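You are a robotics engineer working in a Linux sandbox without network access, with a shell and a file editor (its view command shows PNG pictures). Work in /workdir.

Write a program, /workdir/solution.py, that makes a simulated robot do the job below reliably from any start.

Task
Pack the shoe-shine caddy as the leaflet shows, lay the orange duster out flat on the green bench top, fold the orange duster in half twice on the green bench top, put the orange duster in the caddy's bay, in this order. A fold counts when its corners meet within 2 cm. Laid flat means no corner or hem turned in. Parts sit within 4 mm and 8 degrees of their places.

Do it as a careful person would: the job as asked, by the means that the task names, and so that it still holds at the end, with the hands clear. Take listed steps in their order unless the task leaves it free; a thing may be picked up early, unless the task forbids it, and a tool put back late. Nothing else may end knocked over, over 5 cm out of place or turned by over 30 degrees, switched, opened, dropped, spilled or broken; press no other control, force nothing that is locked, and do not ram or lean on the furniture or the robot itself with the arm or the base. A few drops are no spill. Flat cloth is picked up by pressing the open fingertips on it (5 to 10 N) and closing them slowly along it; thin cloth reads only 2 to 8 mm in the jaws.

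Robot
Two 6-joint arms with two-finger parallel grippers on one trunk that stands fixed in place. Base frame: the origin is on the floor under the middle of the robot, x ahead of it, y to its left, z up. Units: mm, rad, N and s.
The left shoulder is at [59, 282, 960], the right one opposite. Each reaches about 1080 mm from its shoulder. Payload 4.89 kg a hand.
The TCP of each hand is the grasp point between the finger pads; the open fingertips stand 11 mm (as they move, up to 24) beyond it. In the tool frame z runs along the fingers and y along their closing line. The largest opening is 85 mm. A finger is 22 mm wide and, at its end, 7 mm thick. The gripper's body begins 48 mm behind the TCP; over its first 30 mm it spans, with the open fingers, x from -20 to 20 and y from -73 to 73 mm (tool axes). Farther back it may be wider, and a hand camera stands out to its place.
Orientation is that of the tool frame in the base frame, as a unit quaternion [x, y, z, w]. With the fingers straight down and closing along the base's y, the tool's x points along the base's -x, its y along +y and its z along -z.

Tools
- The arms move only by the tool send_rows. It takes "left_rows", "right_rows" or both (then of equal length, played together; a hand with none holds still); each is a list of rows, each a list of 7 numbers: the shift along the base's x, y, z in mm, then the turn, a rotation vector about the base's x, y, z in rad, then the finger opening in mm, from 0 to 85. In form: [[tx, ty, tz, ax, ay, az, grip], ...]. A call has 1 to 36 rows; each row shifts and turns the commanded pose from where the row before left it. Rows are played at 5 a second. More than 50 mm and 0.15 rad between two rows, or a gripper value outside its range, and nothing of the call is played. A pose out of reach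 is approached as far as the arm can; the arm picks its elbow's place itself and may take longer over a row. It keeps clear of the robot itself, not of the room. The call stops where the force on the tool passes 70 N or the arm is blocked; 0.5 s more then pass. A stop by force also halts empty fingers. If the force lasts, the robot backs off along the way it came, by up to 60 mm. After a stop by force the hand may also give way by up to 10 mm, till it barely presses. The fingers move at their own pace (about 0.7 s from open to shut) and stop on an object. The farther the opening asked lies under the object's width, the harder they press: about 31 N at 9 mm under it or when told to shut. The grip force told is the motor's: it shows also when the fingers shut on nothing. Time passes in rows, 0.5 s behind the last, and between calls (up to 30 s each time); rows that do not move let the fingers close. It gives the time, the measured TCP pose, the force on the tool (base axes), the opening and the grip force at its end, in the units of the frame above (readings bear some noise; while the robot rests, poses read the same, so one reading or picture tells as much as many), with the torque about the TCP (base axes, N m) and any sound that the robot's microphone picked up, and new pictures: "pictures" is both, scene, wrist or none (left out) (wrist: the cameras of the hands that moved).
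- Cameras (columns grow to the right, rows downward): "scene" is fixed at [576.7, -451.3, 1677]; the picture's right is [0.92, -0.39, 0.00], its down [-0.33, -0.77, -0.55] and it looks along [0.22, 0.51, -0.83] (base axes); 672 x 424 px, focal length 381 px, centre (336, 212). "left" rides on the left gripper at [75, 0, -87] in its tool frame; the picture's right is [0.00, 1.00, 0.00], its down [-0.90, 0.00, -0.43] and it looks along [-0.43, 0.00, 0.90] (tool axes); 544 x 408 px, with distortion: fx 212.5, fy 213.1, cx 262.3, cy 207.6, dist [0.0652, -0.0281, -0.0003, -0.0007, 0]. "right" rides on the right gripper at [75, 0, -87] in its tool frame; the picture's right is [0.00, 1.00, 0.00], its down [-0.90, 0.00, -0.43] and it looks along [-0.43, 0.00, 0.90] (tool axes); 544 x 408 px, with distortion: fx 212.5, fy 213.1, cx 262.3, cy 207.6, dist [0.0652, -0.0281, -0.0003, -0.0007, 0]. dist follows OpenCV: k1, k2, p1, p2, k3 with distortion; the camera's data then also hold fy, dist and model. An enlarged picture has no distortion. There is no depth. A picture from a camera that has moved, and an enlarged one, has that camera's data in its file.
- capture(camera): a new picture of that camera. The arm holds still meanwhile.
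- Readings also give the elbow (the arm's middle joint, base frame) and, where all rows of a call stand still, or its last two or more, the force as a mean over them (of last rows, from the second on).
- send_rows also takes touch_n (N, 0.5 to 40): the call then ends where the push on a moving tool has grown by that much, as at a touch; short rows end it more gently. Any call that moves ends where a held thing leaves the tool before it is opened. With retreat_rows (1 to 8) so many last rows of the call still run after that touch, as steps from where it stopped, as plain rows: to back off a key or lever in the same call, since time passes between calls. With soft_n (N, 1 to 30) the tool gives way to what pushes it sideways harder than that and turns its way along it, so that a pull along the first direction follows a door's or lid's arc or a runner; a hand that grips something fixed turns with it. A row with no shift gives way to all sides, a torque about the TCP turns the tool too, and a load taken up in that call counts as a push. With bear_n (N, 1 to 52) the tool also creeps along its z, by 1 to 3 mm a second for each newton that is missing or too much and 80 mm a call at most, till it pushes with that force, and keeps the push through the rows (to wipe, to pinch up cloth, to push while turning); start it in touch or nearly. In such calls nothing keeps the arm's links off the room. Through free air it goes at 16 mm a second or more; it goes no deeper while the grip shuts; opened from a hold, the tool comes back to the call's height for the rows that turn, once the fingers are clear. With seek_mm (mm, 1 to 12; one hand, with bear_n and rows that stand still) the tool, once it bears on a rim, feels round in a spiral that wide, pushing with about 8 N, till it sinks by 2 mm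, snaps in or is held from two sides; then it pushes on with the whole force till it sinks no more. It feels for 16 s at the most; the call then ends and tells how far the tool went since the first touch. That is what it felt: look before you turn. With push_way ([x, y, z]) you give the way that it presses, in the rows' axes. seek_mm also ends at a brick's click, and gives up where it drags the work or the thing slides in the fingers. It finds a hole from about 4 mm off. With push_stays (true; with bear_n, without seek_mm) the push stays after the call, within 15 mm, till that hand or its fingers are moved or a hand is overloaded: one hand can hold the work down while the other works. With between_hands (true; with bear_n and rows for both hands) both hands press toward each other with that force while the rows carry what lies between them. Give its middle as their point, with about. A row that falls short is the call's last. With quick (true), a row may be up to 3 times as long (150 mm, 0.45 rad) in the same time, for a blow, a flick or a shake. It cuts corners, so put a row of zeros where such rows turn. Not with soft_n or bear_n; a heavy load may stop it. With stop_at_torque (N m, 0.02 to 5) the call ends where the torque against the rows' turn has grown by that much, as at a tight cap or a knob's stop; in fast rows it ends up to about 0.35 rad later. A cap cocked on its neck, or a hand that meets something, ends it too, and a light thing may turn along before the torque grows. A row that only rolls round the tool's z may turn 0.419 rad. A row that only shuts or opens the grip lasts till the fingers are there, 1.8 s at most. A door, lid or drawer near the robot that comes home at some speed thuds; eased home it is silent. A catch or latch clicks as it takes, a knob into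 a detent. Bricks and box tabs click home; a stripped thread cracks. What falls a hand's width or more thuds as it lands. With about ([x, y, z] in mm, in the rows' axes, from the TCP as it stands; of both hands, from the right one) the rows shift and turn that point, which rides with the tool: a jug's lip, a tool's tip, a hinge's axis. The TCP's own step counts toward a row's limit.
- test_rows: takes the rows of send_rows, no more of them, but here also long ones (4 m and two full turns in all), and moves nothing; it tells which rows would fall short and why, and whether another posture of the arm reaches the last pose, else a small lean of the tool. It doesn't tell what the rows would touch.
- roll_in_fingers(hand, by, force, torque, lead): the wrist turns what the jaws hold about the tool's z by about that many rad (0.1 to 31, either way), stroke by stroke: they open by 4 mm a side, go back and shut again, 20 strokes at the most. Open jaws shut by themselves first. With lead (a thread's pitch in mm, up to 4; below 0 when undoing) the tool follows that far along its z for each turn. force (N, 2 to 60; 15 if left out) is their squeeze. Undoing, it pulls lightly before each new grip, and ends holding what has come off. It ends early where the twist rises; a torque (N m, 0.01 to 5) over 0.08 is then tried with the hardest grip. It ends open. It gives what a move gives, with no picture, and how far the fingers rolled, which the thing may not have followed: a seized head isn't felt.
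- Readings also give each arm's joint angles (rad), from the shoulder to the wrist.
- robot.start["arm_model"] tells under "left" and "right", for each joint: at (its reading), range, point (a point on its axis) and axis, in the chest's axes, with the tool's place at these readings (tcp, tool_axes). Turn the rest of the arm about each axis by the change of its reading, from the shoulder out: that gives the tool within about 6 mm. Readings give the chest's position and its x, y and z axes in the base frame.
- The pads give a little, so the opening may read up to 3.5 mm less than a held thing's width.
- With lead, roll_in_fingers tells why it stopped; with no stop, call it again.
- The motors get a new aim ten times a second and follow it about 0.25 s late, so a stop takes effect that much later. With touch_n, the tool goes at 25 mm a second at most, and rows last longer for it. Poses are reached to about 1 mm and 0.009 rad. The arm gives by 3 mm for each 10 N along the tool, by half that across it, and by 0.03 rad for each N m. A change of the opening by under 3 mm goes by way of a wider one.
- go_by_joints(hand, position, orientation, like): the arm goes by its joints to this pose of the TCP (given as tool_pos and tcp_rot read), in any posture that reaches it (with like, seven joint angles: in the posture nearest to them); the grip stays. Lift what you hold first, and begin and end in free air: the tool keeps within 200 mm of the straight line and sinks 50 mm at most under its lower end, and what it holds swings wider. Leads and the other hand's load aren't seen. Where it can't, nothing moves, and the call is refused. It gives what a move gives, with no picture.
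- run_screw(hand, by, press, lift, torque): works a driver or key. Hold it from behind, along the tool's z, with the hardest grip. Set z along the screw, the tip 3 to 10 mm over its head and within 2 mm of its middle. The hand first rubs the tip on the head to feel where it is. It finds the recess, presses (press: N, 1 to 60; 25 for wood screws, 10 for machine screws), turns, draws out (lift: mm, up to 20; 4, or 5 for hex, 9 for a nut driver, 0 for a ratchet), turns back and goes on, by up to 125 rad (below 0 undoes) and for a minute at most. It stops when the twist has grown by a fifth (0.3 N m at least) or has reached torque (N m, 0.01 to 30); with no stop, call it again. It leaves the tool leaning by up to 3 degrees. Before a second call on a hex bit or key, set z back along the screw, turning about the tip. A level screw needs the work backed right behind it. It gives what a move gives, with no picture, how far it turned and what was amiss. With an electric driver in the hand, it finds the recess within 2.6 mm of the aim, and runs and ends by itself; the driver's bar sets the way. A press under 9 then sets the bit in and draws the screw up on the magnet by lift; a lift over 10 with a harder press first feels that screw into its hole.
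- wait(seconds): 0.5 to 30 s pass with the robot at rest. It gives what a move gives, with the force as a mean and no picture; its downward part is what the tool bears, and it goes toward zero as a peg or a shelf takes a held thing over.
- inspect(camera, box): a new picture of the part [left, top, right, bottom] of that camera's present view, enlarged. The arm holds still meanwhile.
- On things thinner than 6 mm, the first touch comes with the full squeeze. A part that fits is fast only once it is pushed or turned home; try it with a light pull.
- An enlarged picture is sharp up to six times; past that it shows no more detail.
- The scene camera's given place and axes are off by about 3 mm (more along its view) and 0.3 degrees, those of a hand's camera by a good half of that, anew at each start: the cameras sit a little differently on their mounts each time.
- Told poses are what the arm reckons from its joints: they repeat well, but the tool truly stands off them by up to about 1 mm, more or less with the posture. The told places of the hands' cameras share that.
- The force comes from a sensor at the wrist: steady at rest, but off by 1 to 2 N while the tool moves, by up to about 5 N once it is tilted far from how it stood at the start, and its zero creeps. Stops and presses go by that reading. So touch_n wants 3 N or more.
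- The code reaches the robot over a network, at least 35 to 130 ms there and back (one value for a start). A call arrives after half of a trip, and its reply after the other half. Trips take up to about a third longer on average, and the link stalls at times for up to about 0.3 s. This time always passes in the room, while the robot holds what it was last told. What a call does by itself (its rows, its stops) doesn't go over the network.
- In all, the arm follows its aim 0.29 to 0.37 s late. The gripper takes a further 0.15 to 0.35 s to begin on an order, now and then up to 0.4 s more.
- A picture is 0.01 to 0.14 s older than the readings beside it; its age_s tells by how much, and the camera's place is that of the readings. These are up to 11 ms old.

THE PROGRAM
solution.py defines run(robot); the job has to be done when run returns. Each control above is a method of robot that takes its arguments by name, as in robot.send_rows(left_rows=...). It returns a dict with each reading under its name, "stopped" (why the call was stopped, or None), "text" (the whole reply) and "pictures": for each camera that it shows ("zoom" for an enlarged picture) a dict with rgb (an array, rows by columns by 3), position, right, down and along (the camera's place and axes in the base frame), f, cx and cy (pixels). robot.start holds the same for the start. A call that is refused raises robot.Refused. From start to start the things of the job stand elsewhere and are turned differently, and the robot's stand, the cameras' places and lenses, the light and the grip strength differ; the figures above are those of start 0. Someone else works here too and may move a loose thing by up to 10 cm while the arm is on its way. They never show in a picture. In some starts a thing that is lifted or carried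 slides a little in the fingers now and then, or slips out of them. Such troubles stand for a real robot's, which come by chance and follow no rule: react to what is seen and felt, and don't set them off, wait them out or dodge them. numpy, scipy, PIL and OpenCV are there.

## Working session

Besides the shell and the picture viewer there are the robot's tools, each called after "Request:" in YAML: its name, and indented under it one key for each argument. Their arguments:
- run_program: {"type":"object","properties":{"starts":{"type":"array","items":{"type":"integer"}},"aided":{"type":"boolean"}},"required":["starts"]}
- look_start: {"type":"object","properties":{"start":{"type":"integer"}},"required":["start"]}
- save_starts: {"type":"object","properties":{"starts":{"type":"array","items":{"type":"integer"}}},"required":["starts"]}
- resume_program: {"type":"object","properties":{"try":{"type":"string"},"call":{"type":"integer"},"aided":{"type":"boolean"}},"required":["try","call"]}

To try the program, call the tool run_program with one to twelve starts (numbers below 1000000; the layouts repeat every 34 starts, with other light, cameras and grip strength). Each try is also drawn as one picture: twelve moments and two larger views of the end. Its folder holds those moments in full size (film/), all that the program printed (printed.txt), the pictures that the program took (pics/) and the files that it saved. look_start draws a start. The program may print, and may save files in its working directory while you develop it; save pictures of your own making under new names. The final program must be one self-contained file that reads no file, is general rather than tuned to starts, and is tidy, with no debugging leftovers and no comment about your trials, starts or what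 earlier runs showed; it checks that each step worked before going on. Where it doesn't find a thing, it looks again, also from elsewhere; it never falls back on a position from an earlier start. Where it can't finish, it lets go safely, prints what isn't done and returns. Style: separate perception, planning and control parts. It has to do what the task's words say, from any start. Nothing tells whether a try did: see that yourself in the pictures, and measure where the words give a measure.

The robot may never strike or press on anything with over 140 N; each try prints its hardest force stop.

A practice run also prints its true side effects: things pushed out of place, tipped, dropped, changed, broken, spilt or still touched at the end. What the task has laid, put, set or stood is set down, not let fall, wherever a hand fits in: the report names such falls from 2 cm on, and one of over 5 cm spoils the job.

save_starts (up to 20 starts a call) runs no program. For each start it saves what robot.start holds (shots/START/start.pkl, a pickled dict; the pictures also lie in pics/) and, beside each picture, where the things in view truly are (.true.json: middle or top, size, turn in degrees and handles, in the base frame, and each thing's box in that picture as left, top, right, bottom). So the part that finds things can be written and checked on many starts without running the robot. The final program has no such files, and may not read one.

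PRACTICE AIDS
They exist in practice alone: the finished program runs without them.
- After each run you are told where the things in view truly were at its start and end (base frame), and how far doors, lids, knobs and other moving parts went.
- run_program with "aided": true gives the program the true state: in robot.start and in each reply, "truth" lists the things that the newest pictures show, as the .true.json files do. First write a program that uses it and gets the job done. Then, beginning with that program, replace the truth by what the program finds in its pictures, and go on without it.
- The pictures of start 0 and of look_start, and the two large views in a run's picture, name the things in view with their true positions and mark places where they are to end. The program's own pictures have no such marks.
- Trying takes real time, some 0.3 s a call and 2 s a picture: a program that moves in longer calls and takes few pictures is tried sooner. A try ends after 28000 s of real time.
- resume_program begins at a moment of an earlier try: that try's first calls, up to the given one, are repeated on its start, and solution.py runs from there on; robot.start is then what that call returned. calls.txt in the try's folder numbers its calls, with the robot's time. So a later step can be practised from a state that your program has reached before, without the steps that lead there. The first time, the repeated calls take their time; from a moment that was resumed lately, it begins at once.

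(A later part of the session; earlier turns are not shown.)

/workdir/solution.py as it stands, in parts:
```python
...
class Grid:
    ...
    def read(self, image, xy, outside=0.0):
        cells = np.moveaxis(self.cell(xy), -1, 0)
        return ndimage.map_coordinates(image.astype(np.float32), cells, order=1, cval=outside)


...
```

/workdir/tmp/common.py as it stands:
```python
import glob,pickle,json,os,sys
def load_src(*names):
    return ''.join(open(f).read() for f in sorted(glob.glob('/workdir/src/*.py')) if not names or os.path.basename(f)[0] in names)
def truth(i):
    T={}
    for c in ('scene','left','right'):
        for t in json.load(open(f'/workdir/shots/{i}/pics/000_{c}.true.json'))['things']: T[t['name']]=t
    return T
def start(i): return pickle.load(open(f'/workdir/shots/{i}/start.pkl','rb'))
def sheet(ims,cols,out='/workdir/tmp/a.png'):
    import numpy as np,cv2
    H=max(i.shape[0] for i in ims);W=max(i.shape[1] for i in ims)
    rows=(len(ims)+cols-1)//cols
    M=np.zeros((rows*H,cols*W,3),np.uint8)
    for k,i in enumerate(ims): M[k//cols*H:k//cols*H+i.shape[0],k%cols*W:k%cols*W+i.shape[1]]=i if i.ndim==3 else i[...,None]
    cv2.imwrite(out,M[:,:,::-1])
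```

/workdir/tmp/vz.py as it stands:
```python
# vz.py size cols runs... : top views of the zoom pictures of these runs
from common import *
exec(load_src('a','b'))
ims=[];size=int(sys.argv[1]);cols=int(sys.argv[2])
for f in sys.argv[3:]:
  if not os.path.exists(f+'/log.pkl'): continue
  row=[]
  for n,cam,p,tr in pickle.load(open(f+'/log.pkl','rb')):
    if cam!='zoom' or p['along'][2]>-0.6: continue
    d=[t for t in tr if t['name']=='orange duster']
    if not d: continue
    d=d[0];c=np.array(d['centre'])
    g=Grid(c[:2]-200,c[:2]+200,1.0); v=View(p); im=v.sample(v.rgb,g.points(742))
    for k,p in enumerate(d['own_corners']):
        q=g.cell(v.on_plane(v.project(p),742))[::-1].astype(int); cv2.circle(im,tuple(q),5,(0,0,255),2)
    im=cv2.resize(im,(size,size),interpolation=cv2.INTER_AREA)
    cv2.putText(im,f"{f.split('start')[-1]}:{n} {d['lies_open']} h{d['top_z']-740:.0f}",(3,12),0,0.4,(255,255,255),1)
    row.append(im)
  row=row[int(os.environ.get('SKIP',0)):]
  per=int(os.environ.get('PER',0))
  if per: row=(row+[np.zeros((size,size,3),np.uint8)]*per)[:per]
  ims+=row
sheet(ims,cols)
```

```bash
cd /workdir; cat > tmp/lint.py <<'E'
import symtable,sys,builtins,ast
src=open(sys.argv[1]).read(); top=symtable.symtable(src,'f','exec')
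known={s.get_name() for s in top.get_symbols() if s.is_assigned() or s.is_imported() or s.is_namespace()}|set(dir(builtins))
used=set();bad=0
def walk(t):
    global bad
    for s in t.get_symbols():
        if s.is_referenced() and (s.is_global() or t is top):
            used.add(s.get_name())
            if s.get_name() not in known: print('UNDEFINED',s.get_name(),'in',t.get_name()); bad=1
    for c in t.get_children(): walk(c)
walk(top)
tree=ast.parse(src)
names=[n.name for n in tree.body if isinstance(n,(ast.FunctionDef,ast.ClassDef))]
dup={n for n in names if names.count(n)>1}
if dup: print('DUPLICATE',dup)
if '-u' in sys.argv:
    print('unused',sorted(known-used-set(dir(builtins))-{'run'}))
    attrs={n.attr for n in ast.walk(tree) if isinstance(n,ast.Attribute)}
    print('unused methods',[f.name for c in tree.body if isinstance(c,ast.ClassDef) for f in c.body if isinstance(f,ast.FunctionDef) and f.name not in attrs and not f.name.startswith('__')])
sys.exit(bad)
E
cat > mk.sh <<'E'
#!/bin/bash
# mk.sh exp/file... : build an experiment as solution.py
cd /workdir; cat src/[a-y]*.py exp/dev.py "$@" > solution.py; python3 tmp/lint.py solution.py && echo built
E
cat >> exp/dev.py <<'E'
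_logf=open('dev.txt','a',buffering=1)
import builtins
def print(*a,**k): builtins.print(*a,**k,file=_logf)
E
./mk.sh exp/cl.py exp/e5.py
```

```text
built
```

Request:
run_program:
  starts: [10,44,78,112,146,180,214,248]
  aided: true

```text
start 10: the program ran to its end; ended at 67 s after 37 calls; force stops 0; side effects: none; picture: runs/010_start10/film.png
truly, at the start (base frame, mm): black wax tin middle [805.0, -442.0, 753.0], turned 154.0 degrees; brown wax tin middle [693.0, -393.0, 753.0], turned 144.0 degrees; cream wax tin middle [698.0, -171.0, 753.0], turned 87.0 degrees; black dauber middle [673.0, -299.0, 768.0], turned 36.0 degrees; brown dauber middle [613.0, -183.0, 768.0], turned 88.0 degrees; cream dauber middle [884.0, -366.0, 768.0], turned 140.0 degrees; blue cream pot middle [558.0, -225.0, 763.0], turned -58.0 degrees; red cream pot middle [620.0, -315.0, 763.0], turned -85.0 degrees; black buffing brush middle [796.0, -203.0, 758.0], turned -148.0 degrees; brown buffing brush middle [771.0, -303.0, 758.0], turned -15.0 degrees; orange duster middle [632.0, 310.0, 759.0], its own corners [[712.0, 373.0, 754.0], [700.0, 288.0, 753.0], [634.0, 184.0, 744.0], [522.0, 362.0, 748.0]], 34% lying open; green bench top top [830.0, 100.0, 740.0], turned -90.0 degrees; caddy's bay top [602.0, -10.0, 752.0], turned -90.0 degrees; shoe-shine caddy middle [695.0, -10.0, 758.0], turned -90.0 degrees
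truly, at the end (base frame, mm): black wax tin middle [805.0, -442.0, 753.0], turned 154.0 degrees; brown wax tin middle [693.0, -393.0, 753.0], turned 144.0 degrees; cream wax tin middle [698.0, -171.0, 753.0], turned 87.0 degrees; black dauber middle [673.0, -299.0, 768.0], turned 36.0 degrees; brown dauber middle [613.0, -183.0, 768.0], turned 88.0 degrees; cream dauber middle [884.0, -366.0, 768.0], turned 140.0 degrees; blue cream pot middle [558.0, -225.0, 763.0], turned -58.0 degrees; red cream pot middle [620.0, -315.0, 763.0], turned -85.0 degrees; black buffing brush middle [796.0, -203.0, 758.0], turned -148.0 degrees; brown buffing brush middle [771.0, -303.0, 758.0], turned -15.0 degrees; orange duster middle [645.0, 278.0, 742.0], its own corners [[777.0, 417.0, 741.0], [769.0, 158.0, 741.0], [514.0, 137.0, 742.0], [536.0, 409.0, 741.0]], 94% lying open; green bench top top [830.0, 100.0, 740.0], turned -90.0 degrees; caddy's bay top [602.0, -10.0, 752.0], turned -90.0 degrees; shoe-shine caddy middle [695.0, -10.0, 758.0], turned -90.0 degrees

start 44: the program ran to its end; ended at 84 s after 39 calls; force stops 0; side effects: none; picture: runs/010_start44/film.png
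truly, at the start (base frame, mm): black wax tin middle [805.0, -442.0, 753.0], turned 154.0 degrees; brown wax tin middle [693.0, -393.0, 753.0], turned 144.0 degrees; cream wax tin middle [698.0, -171.0, 753.0], turned 87.0 degrees; black dauber middle [673.0, -299.0, 768.0], turned 36.0 degrees; brown dauber middle [613.0, -183.0, 768.0], turned 88.0 degrees; cream dauber middle [884.0, -366.0, 768.0], turned 140.0 degrees; blue cream pot middle [558.0, -225.0, 763.0], turned -58.0 degrees; red cream pot middle [620.0, -315.0, 763.0], turned -85.0 degrees; black buffing brush middle [796.0, -203.0, 758.0], turned -148.0 degrees; brown buffing brush middle [771.0, -303.0, 758.0], turned -15.0 degrees; orange duster middle [632.0, 310.0, 759.0], its own corners [[712.0, 373.0, 754.0], [700.0, 288.0, 753.0], [634.0, 184.0, 744.0], [522.0, 362.0, 748.0]], 34% lying open; green bench top top [830.0, 100.0, 740.0], turned -90.0 degrees; caddy's bay top [602.0, -10.0, 752.0], turned -90.0 degrees; shoe-shine caddy middle [695.0, -10.0, 758.0], turned -90.0 degrees
truly, at the end (base frame, mm): black wax tin middle [805.0, -442.0, 753.0], turned 154.0 degrees; brown wax tin middle [693.0, -393.0, 753.0], turned 144.0 degrees; cream wax tin middle [698.0, -171.0, 753.0], turned 87.0 degrees; black dauber middle [673.0, -299.0, 768.0], turned 36.0 degrees; brown dauber middle [613.0, -183.0, 768.0], turned 88.0 degrees; cream dauber middle [884.0, -366.0, 768.0], turned 140.0 degrees; blue cream pot middle [558.0, -225.0, 763.0], turned -58.0 degrees; red cream pot middle [620.0, -315.0, 763.0], turned -85.0 degrees; black buffing brush middle [796.0, -203.0, 758.0], turned -148.0 degrees; brown buffing brush middle [771.0, -303.0, 758.0], turned -15.0 degrees; orange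 duster middle [650.0, 287.0, 741.0], its own corners [[724.0, 422.0, 751.0], [758.0, 177.0, 761.0], [523.0, 147.0, 742.0], [517.0, 419.0, 741.0]], 87% lying open; green bench top top [830.0, 100.0, 740.0], turned -90.0 degrees; caddy's bay top [602.0, -10.0, 752.0], turned -90.0 degrees; shoe-shine caddy middle [695.0, -10.0, 758.0], turned -90.0 degrees

start 78: the program ran to its end; ended at 79 s after 34 calls; force stops 0; side effects: none; picture: runs/010_start78/film.png
truly, at the start (base frame, mm): black wax tin middle [805.0, -442.0, 753.0], turned 154.0 degrees; brown wax tin middle [693.0, -393.0, 753.0], turned 144.0 degrees; cream wax tin middle [698.0, -171.0, 753.0], turned 87.0 degrees; black dauber middle [673.0, -299.0, 768.0], turned 36.0 degrees; brown dauber middle [613.0, -183.0, 768.0], turned 88.0 degrees; cream dauber middle [884.0, -366.0, 768.0], turned 140.0 degrees; blue cream pot middle [558.0, -225.0, 763.0], turned -58.0 degrees; red cream pot middle [620.0, -315.0, 763.0], turned -85.0 degrees; black buffing brush middle [796.0, -203.0, 758.0], turned -148.0 degrees; brown buffing brush middle [771.0, -303.0, 758.0], turned -15.0 degrees; orange duster middle [632.0, 310.0, 759.0], its own corners [[712.0, 373.0, 754.0], [700.0, 288.0, 753.0], [634.0, 184.0, 744.0], [522.0, 362.0, 748.0]], 34% lying open; green bench top top [830.0, 100.0, 740.0], turned -90.0 degrees; caddy's bay top [602.0, -10.0, 752.0], turned -90.0 degrees; shoe-shine caddy middle [695.0, -10.0, 758.0], turned -90.0 degrees
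truly, at the end (base frame, mm): black wax tin middle [805.0, -442.0, 753.0], turned 154.0 degrees; brown wax tin middle [693.0, -393.0, 753.0], turned 144.0 degrees; cream wax tin middle [698.0, -171.0, 753.0], turned 87.0 degrees; black dauber middle [673.0, -299.0, 768.0], turned 36.0 degrees; brown dauber middle [613.0, -183.0, 768.0], turned 88.0 degrees; cream dauber middle [884.0, -366.0, 768.0], turned 140.0 degrees; blue cream pot middle [558.0, -225.0, 763.0], turned -58.0 degrees; red cream pot middle [620.0, -315.0, 763.0], turned -85.0 degrees; black buffing brush middle [796.0, -203.0, 758.0], turned -148.0 degrees; brown buffing brush middle [771.0, -303.0, 758.0], turned -15.0 degrees; orange duster middle [718.0, 256.0, 750.0], its own corners [[749.0, 390.0, 745.0], [663.0, 194.0, 741.0], [760.0, 379.0, 748.0], [625.0, 173.0, 741.0]], 32% lying open; green bench top top [830.0, 100.0, 740.0], turned -90.0 degrees; caddy's bay top [602.0, -10.0, 752.0], turned -90.0 degrees; shoe-shine caddy middle [695.0, -10.0, 758.0], turned -90.0 degrees

start 112: the program ran to its end; ended at 18 s after 7 calls; force stops 0; side effects: shine cloth is still touched; picture: runs/010_start112/film.png
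truly, at the start (base frame, mm): black wax tin middle [805.0, -442.0, 753.0], turned 154.0 degrees; brown wax tin middle [693.0, -393.0, 753.0], turned 144.0 degrees; cream wax tin middle [698.0, -171.0, 753.0], turned 87.0 degrees; black dauber middle [673.0, -299.0, 768.0], turned 36.0 degrees; brown dauber middle [613.0, -183.0, 768.0], turned 88.0 degrees; cream dauber middle [884.0, -366.0, 768.0], turned 140.0 degrees; blue cream pot middle [558.0, -225.0, 763.0], turned -58.0 degrees; red cream pot middle [620.0, -315.0, 763.0], turned -85.0 degrees; black buffing brush middle [796.0, -203.0, 758.0], turned -148.0 degrees; brown buffing brush middle [771.0, -303.0, 758.0], turned -15.0 degrees; orange duster middle [632.0, 310.0, 759.0], its own corners [[712.0, 373.0, 754.0], [700.0, 288.0, 753.0], [634.0, 184.0, 744.0], [522.0, 362.0, 748.0]], 34% lying open; green bench top top [830.0, 100.0, 740.0], turned -90.0 degrees; caddy's bay top [602.0, -10.0, 752.0], turned -90.0 degrees
truly, at the end (base frame, mm): black wax tin middle [805.0, -442.0, 753.0], turned 154.0 degrees; brown wax tin middle [693.0, -393.0, 753.0], turned 144.0 degrees; cream wax tin middle [698.0, -171.0, 753.0], turned 87.0 degrees; black dauber middle [673.0, -299.0, 768.0], turned 36.0 degrees; brown dauber middle [613.0, -183.0, 768.0], turned 88.0 degrees; cream dauber middle [884.0, -366.0, 768.0], turned 140.0 degrees; blue cream pot middle [558.0, -225.0, 763.0], turned -58.0 degrees; red cream pot middle [620.0, -315.0, 763.0], turned -85.0 degrees; black buffing brush middle [796.0, -203.0, 758.0], turned -148.0 degrees; brown buffing brush middle [771.0, -303.0, 758.0], turned -15.0 degrees; orange duster middle [632.0, 310.0, 759.0], its own corners [[712.0, 373.0,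 754.0], [700.0, 288.0, 753.0], [636.0, 190.0, 741.0], [524.0, 364.0, 741.0]], 34% lying open; green bench top top [830.0, 100.0, 740.0], turned -90.0 degrees; caddy's bay top [602.0, -10.0, 752.0], turned -90.0 degrees; shoe-shine caddy middle [695.0, -10.0, 758.0], turned -90.0 degrees

start 146: the program ran to its end; ended at 78 s after 43 calls; force stops 0; side effects: none; picture: runs/010_start146/film.png
truly, at the start (base frame, mm): black wax tin middle [805.0, -442.0, 753.0], turned 154.0 degrees; brown wax tin middle [693.0, -393.0, 753.0], turned 144.0 degrees; cream wax tin middle [698.0, -171.0, 753.0], turned 87.0 degrees; black dauber middle [673.0, -299.0, 768.0], turned 36.0 degrees; brown dauber middle [613.0, -183.0, 768.0], turned 88.0 degrees; cream dauber middle [884.0, -366.0, 768.0], turned 140.0 degrees; blue cream pot middle [558.0, -225.0, 763.0], turned -58.0 degrees; red cream pot middle [620.0, -315.0, 763.0], turned -85.0 degrees; black buffing brush middle [796.0, -203.0, 758.0], turned -148.0 degrees; brown buffing brush middle [771.0, -303.0, 758.0], turned -15.0 degrees; orange duster middle [632.0, 310.0, 759.0], its own corners [[712.0, 373.0, 754.0], [700.0, 288.0, 753.0], [634.0, 184.0, 744.0], [522.0, 362.0, 748.0]], 34% lying open; green bench top top [830.0, 100.0, 740.0], turned -90.0 degrees; caddy's bay top [602.0, -10.0, 752.0], turned -90.0 degrees; shoe-shine caddy middle [695.0, -10.0, 758.0], turned -90.0 degrees
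truly, at the end (base frame, mm): black wax tin middle [805.0, -442.0, 753.0], turned 154.0 degrees; brown wax tin middle [693.0, -393.0, 753.0], turned 144.0 degrees; cream wax tin middle [698.0, -171.0, 753.0], turned 87.0 degrees; black dauber middle [673.0, -299.0, 768.0], turned 36.0 degrees; brown dauber middle [613.0, -183.0, 768.0], turned 88.0 degrees; cream dauber middle [884.0, -366.0, 768.0], turned 140.0 degrees; blue cream pot middle [558.0, -225.0, 763.0], turned -58.0 degrees; red cream pot middle [620.0, -315.0, 763.0], turned -85.0 degrees; black buffing brush middle [796.0, -203.0, 758.0], turned -148.0 degrees; brown buffing brush middle [771.0, -303.0, 758.0], turned -15.0 degrees; orange duster middle [644.0, 285.0, 742.0], its own corners [[771.0, 423.0, 741.0], [768.0, 148.0, 741.0], [569.0, 149.0, 743.0], [576.0, 421.0, 741.0]], 88% lying open; green bench top top [830.0, 100.0, 740.0], turned -90.0 degrees; caddy's bay top [602.0, -10.0, 752.0], turned -90.0 degrees; shoe-shine caddy middle [695.0, -10.0, 758.0], turned -90.0 degrees

start 180: the program ran to its end; ended at 13 s after 7 calls; force stops 0; side effects: shine cloth is still touched; picture: runs/010_start180/film.png
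truly, at the start (base frame, mm): black wax tin middle [805.0, -442.0, 753.0], turned 154.0 degrees; brown wax tin middle [693.0, -393.0, 753.0], turned 144.0 degrees; cream wax tin middle [698.0, -171.0, 753.0], turned 87.0 degrees; black dauber middle [673.0, -299.0, 768.0], turned 36.0 degrees; brown dauber middle [613.0, -183.0, 768.0], turned 88.0 degrees; cream dauber middle [884.0, -366.0, 768.0], turned 140.0 degrees; blue cream pot middle [558.0, -225.0, 763.0], turned -58.0 degrees; red cream pot middle [620.0, -315.0, 763.0], turned -85.0 degrees; black buffing brush middle [796.0, -203.0, 758.0], turned -148.0 degrees; brown buffing brush middle [771.0, -303.0, 758.0], turned -15.0 degrees; orange duster middle [632.0, 310.0, 759.0], its own corners [[712.0, 373.0, 754.0], [700.0, 288.0, 753.0], [634.0, 184.0, 744.0], [522.0, 362.0, 748.0]], 34% lying open; green bench top top [830.0, 100.0, 740.0], turned -90.0 degrees; caddy's bay top [602.0, -10.0, 752.0], turned -90.0 degrees; shoe-shine caddy middle [695.0, -10.0, 758.0], turned -90.0 degrees
truly, at the end (base frame, mm): black wax tin middle [805.0, -442.0, 753.0], turned 154.0 degrees; brown wax tin middle [693.0, -393.0, 753.0], turned 144.0 degrees; cream wax tin middle [698.0, -171.0, 753.0], turned 87.0 degrees; black dauber middle [673.0, -299.0, 768.0], turned 36.0 degrees; brown dauber middle [613.0, -183.0, 768.0], turned 88.0 degrees; cream dauber middle [884.0, -366.0, 768.0], turned 140.0 degrees; blue cream pot middle [558.0, -225.0, 763.0], turned -58.0 degrees; red cream pot middle [620.0, -315.0, 763.0], turned -85.0 degrees; black buffing brush middle [796.0, -203.0, 758.0], turned -148.0 degrees; brown buffing brush middle [771.0, -303.0, 758.0], turned -15.0 degrees; orange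 duster middle [630.0, 311.0, 758.0], its own corners [[711.0, 375.0, 756.0], [700.0, 288.0, 753.0], [634.0, 185.0, 752.0], [520.0, 367.0, 741.0]], 35% lying open; green bench top top [830.0, 100.0, 740.0], turned -90.0 degrees; caddy's bay top [602.0, -10.0, 752.0], turned -90.0 degrees; shoe-shine caddy middle [695.0, -10.0, 758.0], turned -90.0 degrees

start 214: the program ran to its end; ended at 58 s after 23 calls; force stops 0; side effects: shine cloth is still touched; picture: runs/010_start214/film.png
truly, at the start (base frame, mm): black wax tin middle [805.0, -442.0, 753.0], turned 154.0 degrees; brown wax tin middle [693.0, -393.0, 753.0], turned 144.0 degrees; cream wax tin middle [698.0, -171.0, 753.0], turned 87.0 degrees; black dauber middle [673.0, -299.0, 768.0], turned 36.0 degrees; brown dauber middle [613.0, -183.0, 768.0], turned 88.0 degrees; cream dauber middle [884.0, -366.0, 768.0], turned 140.0 degrees; blue cream pot middle [558.0, -225.0, 763.0], turned -58.0 degrees; red cream pot middle [620.0, -315.0, 763.0], turned -85.0 degrees; black buffing brush middle [796.0, -203.0, 758.0], turned -148.0 degrees; brown buffing brush middle [771.0, -303.0, 758.0], turned -15.0 degrees; orange duster middle [632.0, 310.0, 759.0], its own corners [[712.0, 373.0, 754.0], [700.0, 288.0, 753.0], [634.0, 184.0, 744.0], [522.0, 362.0, 748.0]], 34% lying open; green bench top top [830.0, 100.0, 740.0], turned -90.0 degrees; caddy's bay top [602.0, -10.0, 752.0], turned -90.0 degrees; shoe-shine caddy middle [695.0, -10.0, 758.0], turned -90.0 degrees
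truly, at the end (base frame, mm): black wax tin middle [805.0, -442.0, 753.0], turned 154.0 degrees; brown wax tin middle [693.0, -393.0, 753.0], turned 144.0 degrees; cream wax tin middle [698.0, -171.0, 753.0], turned 87.0 degrees; black dauber middle [673.0, -299.0, 768.0], turned 36.0 degrees; brown dauber middle [613.0, -183.0, 768.0], turned 88.0 degrees; cream dauber middle [884.0, -366.0, 768.0], turned 140.0 degrees; red cream pot middle [620.0, -315.0, 763.0], turned -85.0 degrees; black buffing brush middle [796.0, -203.0, 758.0], turned -148.0 degrees; brown buffing brush middle [771.0, -303.0, 758.0], turned -15.0 degrees; orange duster middle [645.0, 266.0, 742.0], its own corners [[772.0, 407.0, 740.0], [782.0, 164.0, 742.0], [513.0, 129.0, 741.0], [511.0, 394.0, 745.0]], 94% lying open; green bench top top [830.0, 100.0, 740.0], turned -90.0 degrees; caddy's bay top [602.0, -10.0, 752.0], turned -90.0 degrees; shoe-shine caddy middle [695.0, -10.0, 758.0], turned -90.0 degrees; leaflet middle [1044.0, -35.0, 873.0], turned -85.0 degrees

start 248: the program ran to its end; ended at 20 s after 7 calls; force stops 0; side effects: shine cloth is still touched; picture: runs/010_start248/film.png
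truly, at the start (base frame, mm): black wax tin middle [805.0, -442.0, 753.0], turned 154.0 degrees; brown wax tin middle [693.0, -393.0, 753.0], turned 144.0 degrees; cream wax tin middle [698.0, -171.0, 753.0], turned 87.0 degrees; black dauber middle [673.0, -299.0, 768.0], turned 36.0 degrees; brown dauber middle [613.0, -183.0, 768.0], turned 88.0 degrees; cream dauber middle [884.0, -366.0, 768.0], turned 140.0 degrees; blue cream pot middle [558.0, -225.0, 763.0], turned -58.0 degrees; red cream pot middle [620.0, -315.0, 763.0], turned -85.0 degrees; black buffing brush middle [796.0, -203.0, 758.0], turned -148.0 degrees; brown buffing brush middle [771.0, -303.0, 758.0], turned -15.0 degrees; orange duster middle [632.0, 310.0, 759.0], its own corners [[712.0, 373.0, 754.0], [700.0, 288.0, 753.0], [634.0, 184.0, 744.0], [522.0, 362.0, 748.0]], 34% lying open; green bench top top [830.0, 100.0, 740.0], turned -90.0 degrees; caddy's bay top [602.0, -10.0, 752.0], turned -90.0 degrees; shoe-shine caddy middle [695.0, -10.0, 758.0], turned -90.0 degrees
truly, at the end (base frame, mm): brown wax tin middle [693.0, -393.0, 753.0], turned 144.0 degrees; cream wax tin middle [698.0, -171.0, 753.0], turned 87.0 degrees; black dauber middle [673.0, -299.0, 768.0], turned 36.0 degrees; brown dauber middle [613.0, -183.0, 768.0], turned 88.0 degrees; cream dauber middle [884.0, -366.0, 768.0], turned 140.0 degrees; blue cream pot middle [558.0, -225.0, 763.0], turned -58.0 degrees; red cream pot middle [620.0, -315.0, 763.0], turned -85.0 degrees; black buffing brush middle [796.0, -203.0, 758.0], turned -148.0 degrees; brown buffing brush middle [771.0, -303.0, 758.0], turned -15.0 degrees; orange duster middle [630.0, 309.0, 758.0], its own corners [[711.0, 374.0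, 758.0], [700.0, 287.0, 751.0], [633.0, 198.0, 741.0], [537.0, 363.0, 740.0]], 35% lying open; green bench top top [830.0, 100.0, 740.0], turned -90.0 degrees; caddy's bay top [602.0, -10.0, 752.0], turned -90.0 degrees; shoe-shine caddy middle [695.0, -10.0, 758.0], turned -90.0 degrees
```

```bash
cd /workdir/tmp; R=$(for s in 10 44 78 146 214; do echo ../runs/010_start$s; done); SKIP=1 PER=2 python3 vz.py 260 6 $R; for s in 10 78 214; do grep -v duster ../runs/010_start$s/dev.txt | sed -E 's/F\[[^]]*\] //g' | cut -c1-130| grep -v stretch; done; for s in 112 180 248; do grep -E 'pinched' ../runs/010_start$s/dev.txt | sed -E 's/F\[[^]]*\] //g'; done
```

```text
('P', 13, 22, 36, 0)
     area 161 rect [211. 200.]
[6 t=12.3 real=16] bear L [543.7, 347.6, 765.8] w10.9 gf14.2 R [625.0, 206.1, 765.6] w6.7 gf0.6
[7 t=13.8 real=21] pinched L [544.0, 347.5, 765.6] w9.6 gf26.2 R [625.0, 205.7, 765.6] w2.6 gf27.5
[8 t=16.9 real=30] up L [764.0, 382.3, 1026.9] w1.9 gf33.0 R [764.0, 158.5, 1026.2] w2.6 gf27.9
[13 t=24.1 real=50] laid L [530.6, 397.1, 773.5] w1.9 gf32.4 R [529.8, 159.9, 772.9] w2.6 gf27.6
     area 270 rect [278. 276.]
[22 t=42.9 real=76] bear L [751.6, 407.6, 765.6] w6.4 gf0.9 R [753.6, 158.0, 765.9] w7.7 gf0.0
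[23 t=44.4 real=81] pinched L [751.5, 407.5, 765.4] w1.9 gf28.0 R [753.6, 158.0, 765.7] w1.9 gf23.3
[24 t=47.1 real=90] up L [514.3, 382.0, 1027.3] w1.9 gf27.9 R [515.0, 159.0, 1025.5] w1.9 gf23.5
[32 t=58.2 real=129] laid L [750.3, 414.2, 773.1] w1.9 gf28.4 R [749.6, 159.4, 771.9] w1.9 gf23.4
     area 268 rect [268. 285.]
('P', 13, 10, 44, 0)
     area 161 rect [211. 201.]
[6 t=13.8 real=16] bear L [533.6, 347.2, 766.2] w5.9 gf0.8 R [625.7, 192.5, 765.4] w7.9 gf4.3
[7 t=19.8 real=28] pinched L [533.5, 347.4, 766.1] w2.4 gf27.1 R [625.7, 192.5, 765.4] w7.9 gf4.3
      call 8 send_rows stopped in row 4 (right hand): the held thing left the tool; the commanded pose is now the measured one
[8 t=21.2 real=35] up L [575.0, 353.4, 810.3] w2.4 gf26.8 R [650.4, 185.9, 809.6] w0.0 gf12.5
[16 t=35.2 real=68] laid L [530.5, 415.0, 772.5] w2.4 gf26.6 R [529.6, 159.7, 772.1] w0.0 gf12.9
     area 162 rect [262. 160.]
[25 t=55.9 real=104] bear L [761.8, 438.1, 768.6] w8.4 gf10.4 R [665.7, 309.4, 766.8] w8.4 gf0.0
[26 t=61.9 real=123] pinched L [761.8, 438.0, 768.6] w8.4 gf10.0 R [666.0, 309.8, 766.6] w2.0 gf14.7
[27 t=65.1 real=132] up L [513.2, 379.1, 1025.4] w2.4 gf27.1 R [513.2, 160.9, 1026.3] w1.5 gf13.3
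[29 t=68.4 real=141] laid L [750.0, 379.1, 773.8] w2.4 gf26.5 R [750.1, 161.1, 773.7] w1.5 gf13.8
     area 157 rect [252. 159.]
('E', 22, 13, 36, 1)
     area 160 rect [209. 199.]
[6 t=9.9 real=20] bear L [533.5, 341.3, 766.1] w8.0 gf1.0 R [614.6, 202.2, 766.7] w8.4 gf1.7
[7 t=11.4 real=24] pinched L [533.9, 341.2, 766.1] w2.3 gf14.8 R [614.5, 201.7, 766.7] w2.7 gf14.2
[8 t=14.6 real=33] up L [764.0, 363.9, 1027.2] w2.1 gf13.9 R [765.5, 159.6, 1025.3] w2.7 gf14.0
[11 t=19.2 real=46] laid L [530.4, 366.6, 772.6] w2.1 gf13.9 R [529.6, 159.7, 772.8] w2.7 gf14.0
     area 266 rect [271. 282.]
      call 19 send_rows right hand out of reach, approached as far as the arm can: row 8 (row 8: joint 3 at its end (1 is at the s
[22 t=51.9 real=95] bear L [762.0, 399.9, 766.0] w8.0 gf1.1 R [761.7, 162.8, 765.7] w6.1 gf2.1
[23 t=57.8 real=108] pinched L [761.6, 400.2, 765.6] w0.0 gf5.9 R [761.8, 163.0, 765.6] w2.3 gf23.1
FAILED pinch
[7 t=18.3 real=30] pinched L [539.0, 349.1, 765.7] w0.0 gf14.1 R [627.4, 201.7, 766.0] w0.0 gf9.0
[7 t=13.5 real=19] pinched L [537.2, 346.9, 766.3] w0.0 gf20.9 R [624.2, 200.3, 766.0] w2.0 gf36.1
[7 t=20.1 real=32] pinched L [539.3, 356.4, 765.5] w0.0 gf12.4 R [630.3, 203.8, 765.2] w0.0 gf10.1
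```

View /workdir/tmp/a.png

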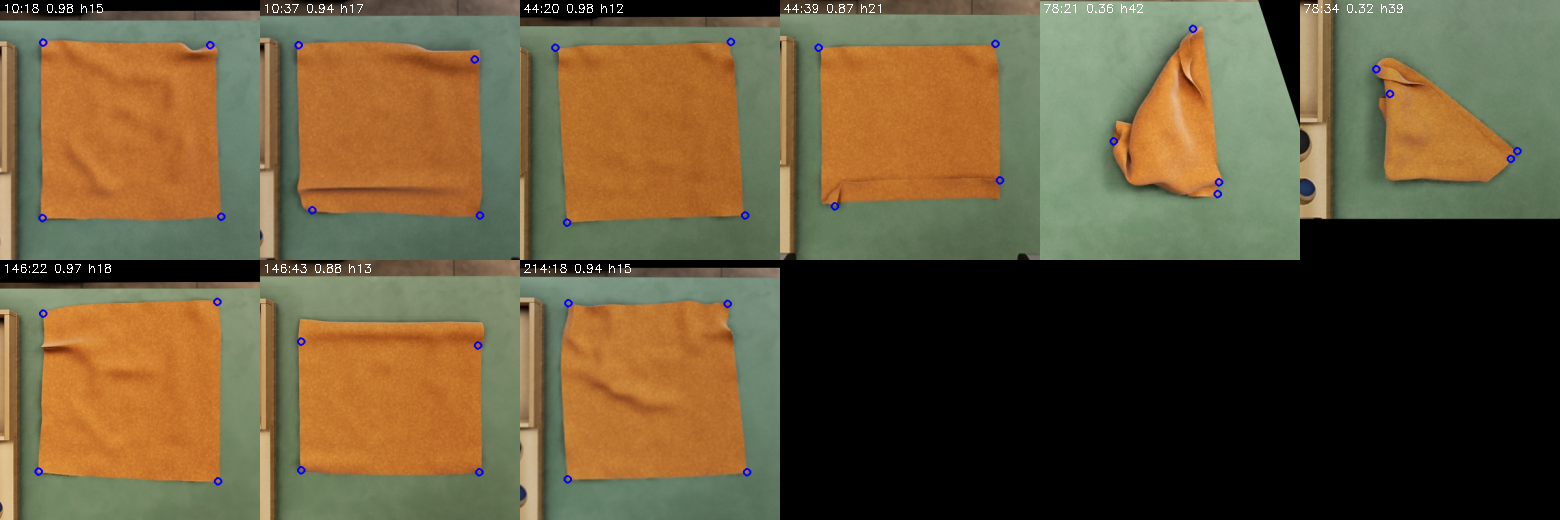

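```bash
cd /workdir && ls && ls src exp tmp runs && cat mk.sh && cat src/a_head.py src/b_geom.py
```

```text
__pycache__
exp
mk.sh
pics
runs
shots
solution.py
src
start0
tmp
exp:
cl.py
core0.py
dev.py
e1.py
e2.py
e3.py
e4.py
e5.py

runs:
002_start1
004_start4
005_start4
006_start4
007_start4
008_start10
008_start14
008_start5
009_start10
009_start112
009_start146
009_start180
009_start214
009_start248
009_start44
009_start78
010_start10
010_start112
010_start146
010_start180
010_start214
010_start248
010_start44
010_start78

src:
a_head.py
b_geom.py
c3_cloth.py
d_arm.py
g_control.py

tmp:
a.png
common.py
last.sh
lint.py
m0.png
m12.png
m18.png
m6.png
mont.py
t_ik.py
tab.py
tab2.py
v1.py
v2.py
vz.py
#!/bin/bash
# mk.sh exp/file... : build an experiment as solution.py
cd /workdir; cat src/[a-y]*.py exp/dev.py "$@" > solution.py; python3 tmp/lint.py solution.py && echo built
"""Pack the shoe-shine caddy, spread the duster, fold it twice and put it in the bay.

Layout of this file: known shapes, geometry, perception, planning, control, the job.
Lengths are in mm, angles in rad, all in the robot's base frame unless said otherwise.
"""
import itertools
from dataclasses import dataclass, field, replace

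import cv2
import numpy as np
from scipy import ndimage, optimize
from scipy.spatial.transform import Rotation

HANDS = ("left", "right")
UP = np.array([0.0, 0.0, 1.0])
BENCH_Z = 740.0


# ======================================================================================
# Geometry
# ======================================================================================

FINGERS_DOWN = np.diag([-1.0, 1.0, -1.0])


def unit(v):
    v = np.asarray(v, float)
    return v / max(np.linalg.norm(v), 1e-9)


def heading(angle):
    return np.array([np.cos(angle), np.sin(angle)])


def angle_of(v):
    return float(np.arctan2(v[1], v[0]))


def left_of(v):
    return np.array([-v[1], v[0]])


def wrap(angle, period=2 * np.pi):
    return (angle + period / 2) % period - period / 2


def at(xy, z):
    return np.array([xy[0], xy[1], z], float)


def turn2(angle):
    c, s = np.cos(angle), np.sin(angle)
    return np.array([[c, -s], [s, c]])


@dataclass(frozen=True)
class Pose:
    """A pose of the TCP: turned by yaw about the vertical, then leant.

    At yaw 0 the jaws close along y and the camera is on the robot's side. lean is the
    level way in which the fingers point, its length the angle from straight down.
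    """
    pos: np.ndarray
    yaw: float = 0.0
    lean: np.ndarray = field(default_factory=lambda: np.zeros(2))

    @property
    def rot(self):
        leant = Rotation.from_rotvec([self.lean[1], -self.lean[0], 0.0])
        return (leant * Rotation.from_rotvec(self.yaw * UP)).as_matrix() @ FINGERS_DOWN

    @staticmethod
    def from_rot(pos, rot, yaw_near=0.0):
        lean = unit(rot[:2, 2]) * np.arccos(np.clip(-rot[2, 2], -1, 1))
        upright = Rotation.from_rotvec([-lean[1], lean[0], 0.0]).as_matrix() @ rot
        yaw = yaw_near + wrap(angle_of(-upright[:2, 0]) - yaw_near)
        return Pose(np.array(pos, float), yaw, lean)

    def moved(self, shift):
        return replace(self, pos=self.pos + shift)

    def at_height(self, z):
        return replace(self, pos=at(self.pos, z))

    def toward(self, other, share):
        return Pose(self.pos + share * (other.pos - self.pos),
                    self.yaw + share * (other.yaw - self.yaw),
                    self.lean + share * (other.lean - self.lean))

    def turn_to(self, other):
        """An upper bound of the angle turned on the way to the other pose."""
        return float(np.hypot(other.yaw - self.yaw, np.linalg.norm(other.lean - self.lean)))


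class View:
    """A picture with the camera that took it."""

    def __init__(self, picture):
        self.rgb = np.ascontiguousarray(picture["rgb"])
        self.origin = np.array(picture["position"], float)
        self.axes = np.array([picture[k] for k in ("right", "down", "along")], float)
        self.focal = np.array([picture["f"], picture.get("fy", picture["f"])], float)
        self.centre = np.array([picture["cx"], picture["cy"]], float) - 0.5
        self.dist = np.array(picture.get("dist", np.zeros(5)), float)
        self.size = np.array(self.rgb.shape[1::-1])

    def project(self, points):
        """Pixels of base-frame points; those out of the lens's field land far outside."""
        local = (np.asarray(points, float) - self.origin) @ self.axes.T
        depth = np.maximum(local[..., 2], 1e-3)
        x, y = local[..., 0] / depth, local[..., 1] / depth
        r2 = np.minimum(x * x + y * y, 2.6)
        k1, k2, p1, p2, k3 = self.dist
        radial = 1 + r2 * (k1 + r2 * (k2 + r2 * k3))
        x, y = np.clip(x, -5, 5), np.clip(y, -5, 5)
        bent = np.stack([x * radial + 2 * p1 * x * y + p2 * (r2 + 2 * x * x),
                         y * radial + 2 * p2 * x * y + p1 * (r2 + 2 * y * y)], -1)
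        return bent * self.focal + self.centre

    def on_plane(self, pixels, z):
        """Base-frame points where the pixels' rays meet the level plane at height z."""
        pixels = np.asarray(pixels, float)
        flat = (pixels.reshape(-1, 1, 2) - self.centre) / self.focal
        flat = cv2.undistortPoints(flat, np.eye(3), self.dist).reshape(-1, 2)
        rays = np.c_[flat, np.ones(len(flat))] @ self.axes
        length = (z - self.origin[2]) / np.minimum(rays[:, 2], -1e-3)
        return (self.origin + rays * length[:, None]).reshape(pixels.shape[:-1] + (3,))

    def sees(self, points, margin=0):
        pixels = self.project(points)
        return np.all((pixels >= margin) & (pixels <= self.size - 1 - margin), -1)

    def sample(self, image, points):
        """The image's values at the pixels of base-frame points, arranged in two axes."""
        pixels = self.project(points).astype(np.float32)
        return cv2.remap(image, pixels[..., 0], pixels[..., 1], cv2.INTER_LINEAR)


class Grid:
    """A level raster over the base frame: rows run along x, columns along y."""

    def __init__(self, low, high, step):
        self.low, self.step = np.array(low, float), step
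        self.shape = tuple(np.ceil((np.array(high) - self.low) / step).astype(int))

    def points(self, z):
        xy = self.place(np.stack(np.indices(self.shape), -1))
        return np.dstack([xy, np.full(self.shape, float(z))])

    def place(self, cells):
        return self.low + np.asarray(cells, float) * self.step

    def cell(self, xy):
        return (np.asarray(xy, float)[..., :2] - self.low) / self.step

    def read(self, image, xy, outside=0.0):
        cells = np.moveaxis(self.cell(xy), -1, 0)
        return ndimage.map_coordinates(image.astype(np.float32), cells, order=1, cval=outside)
```

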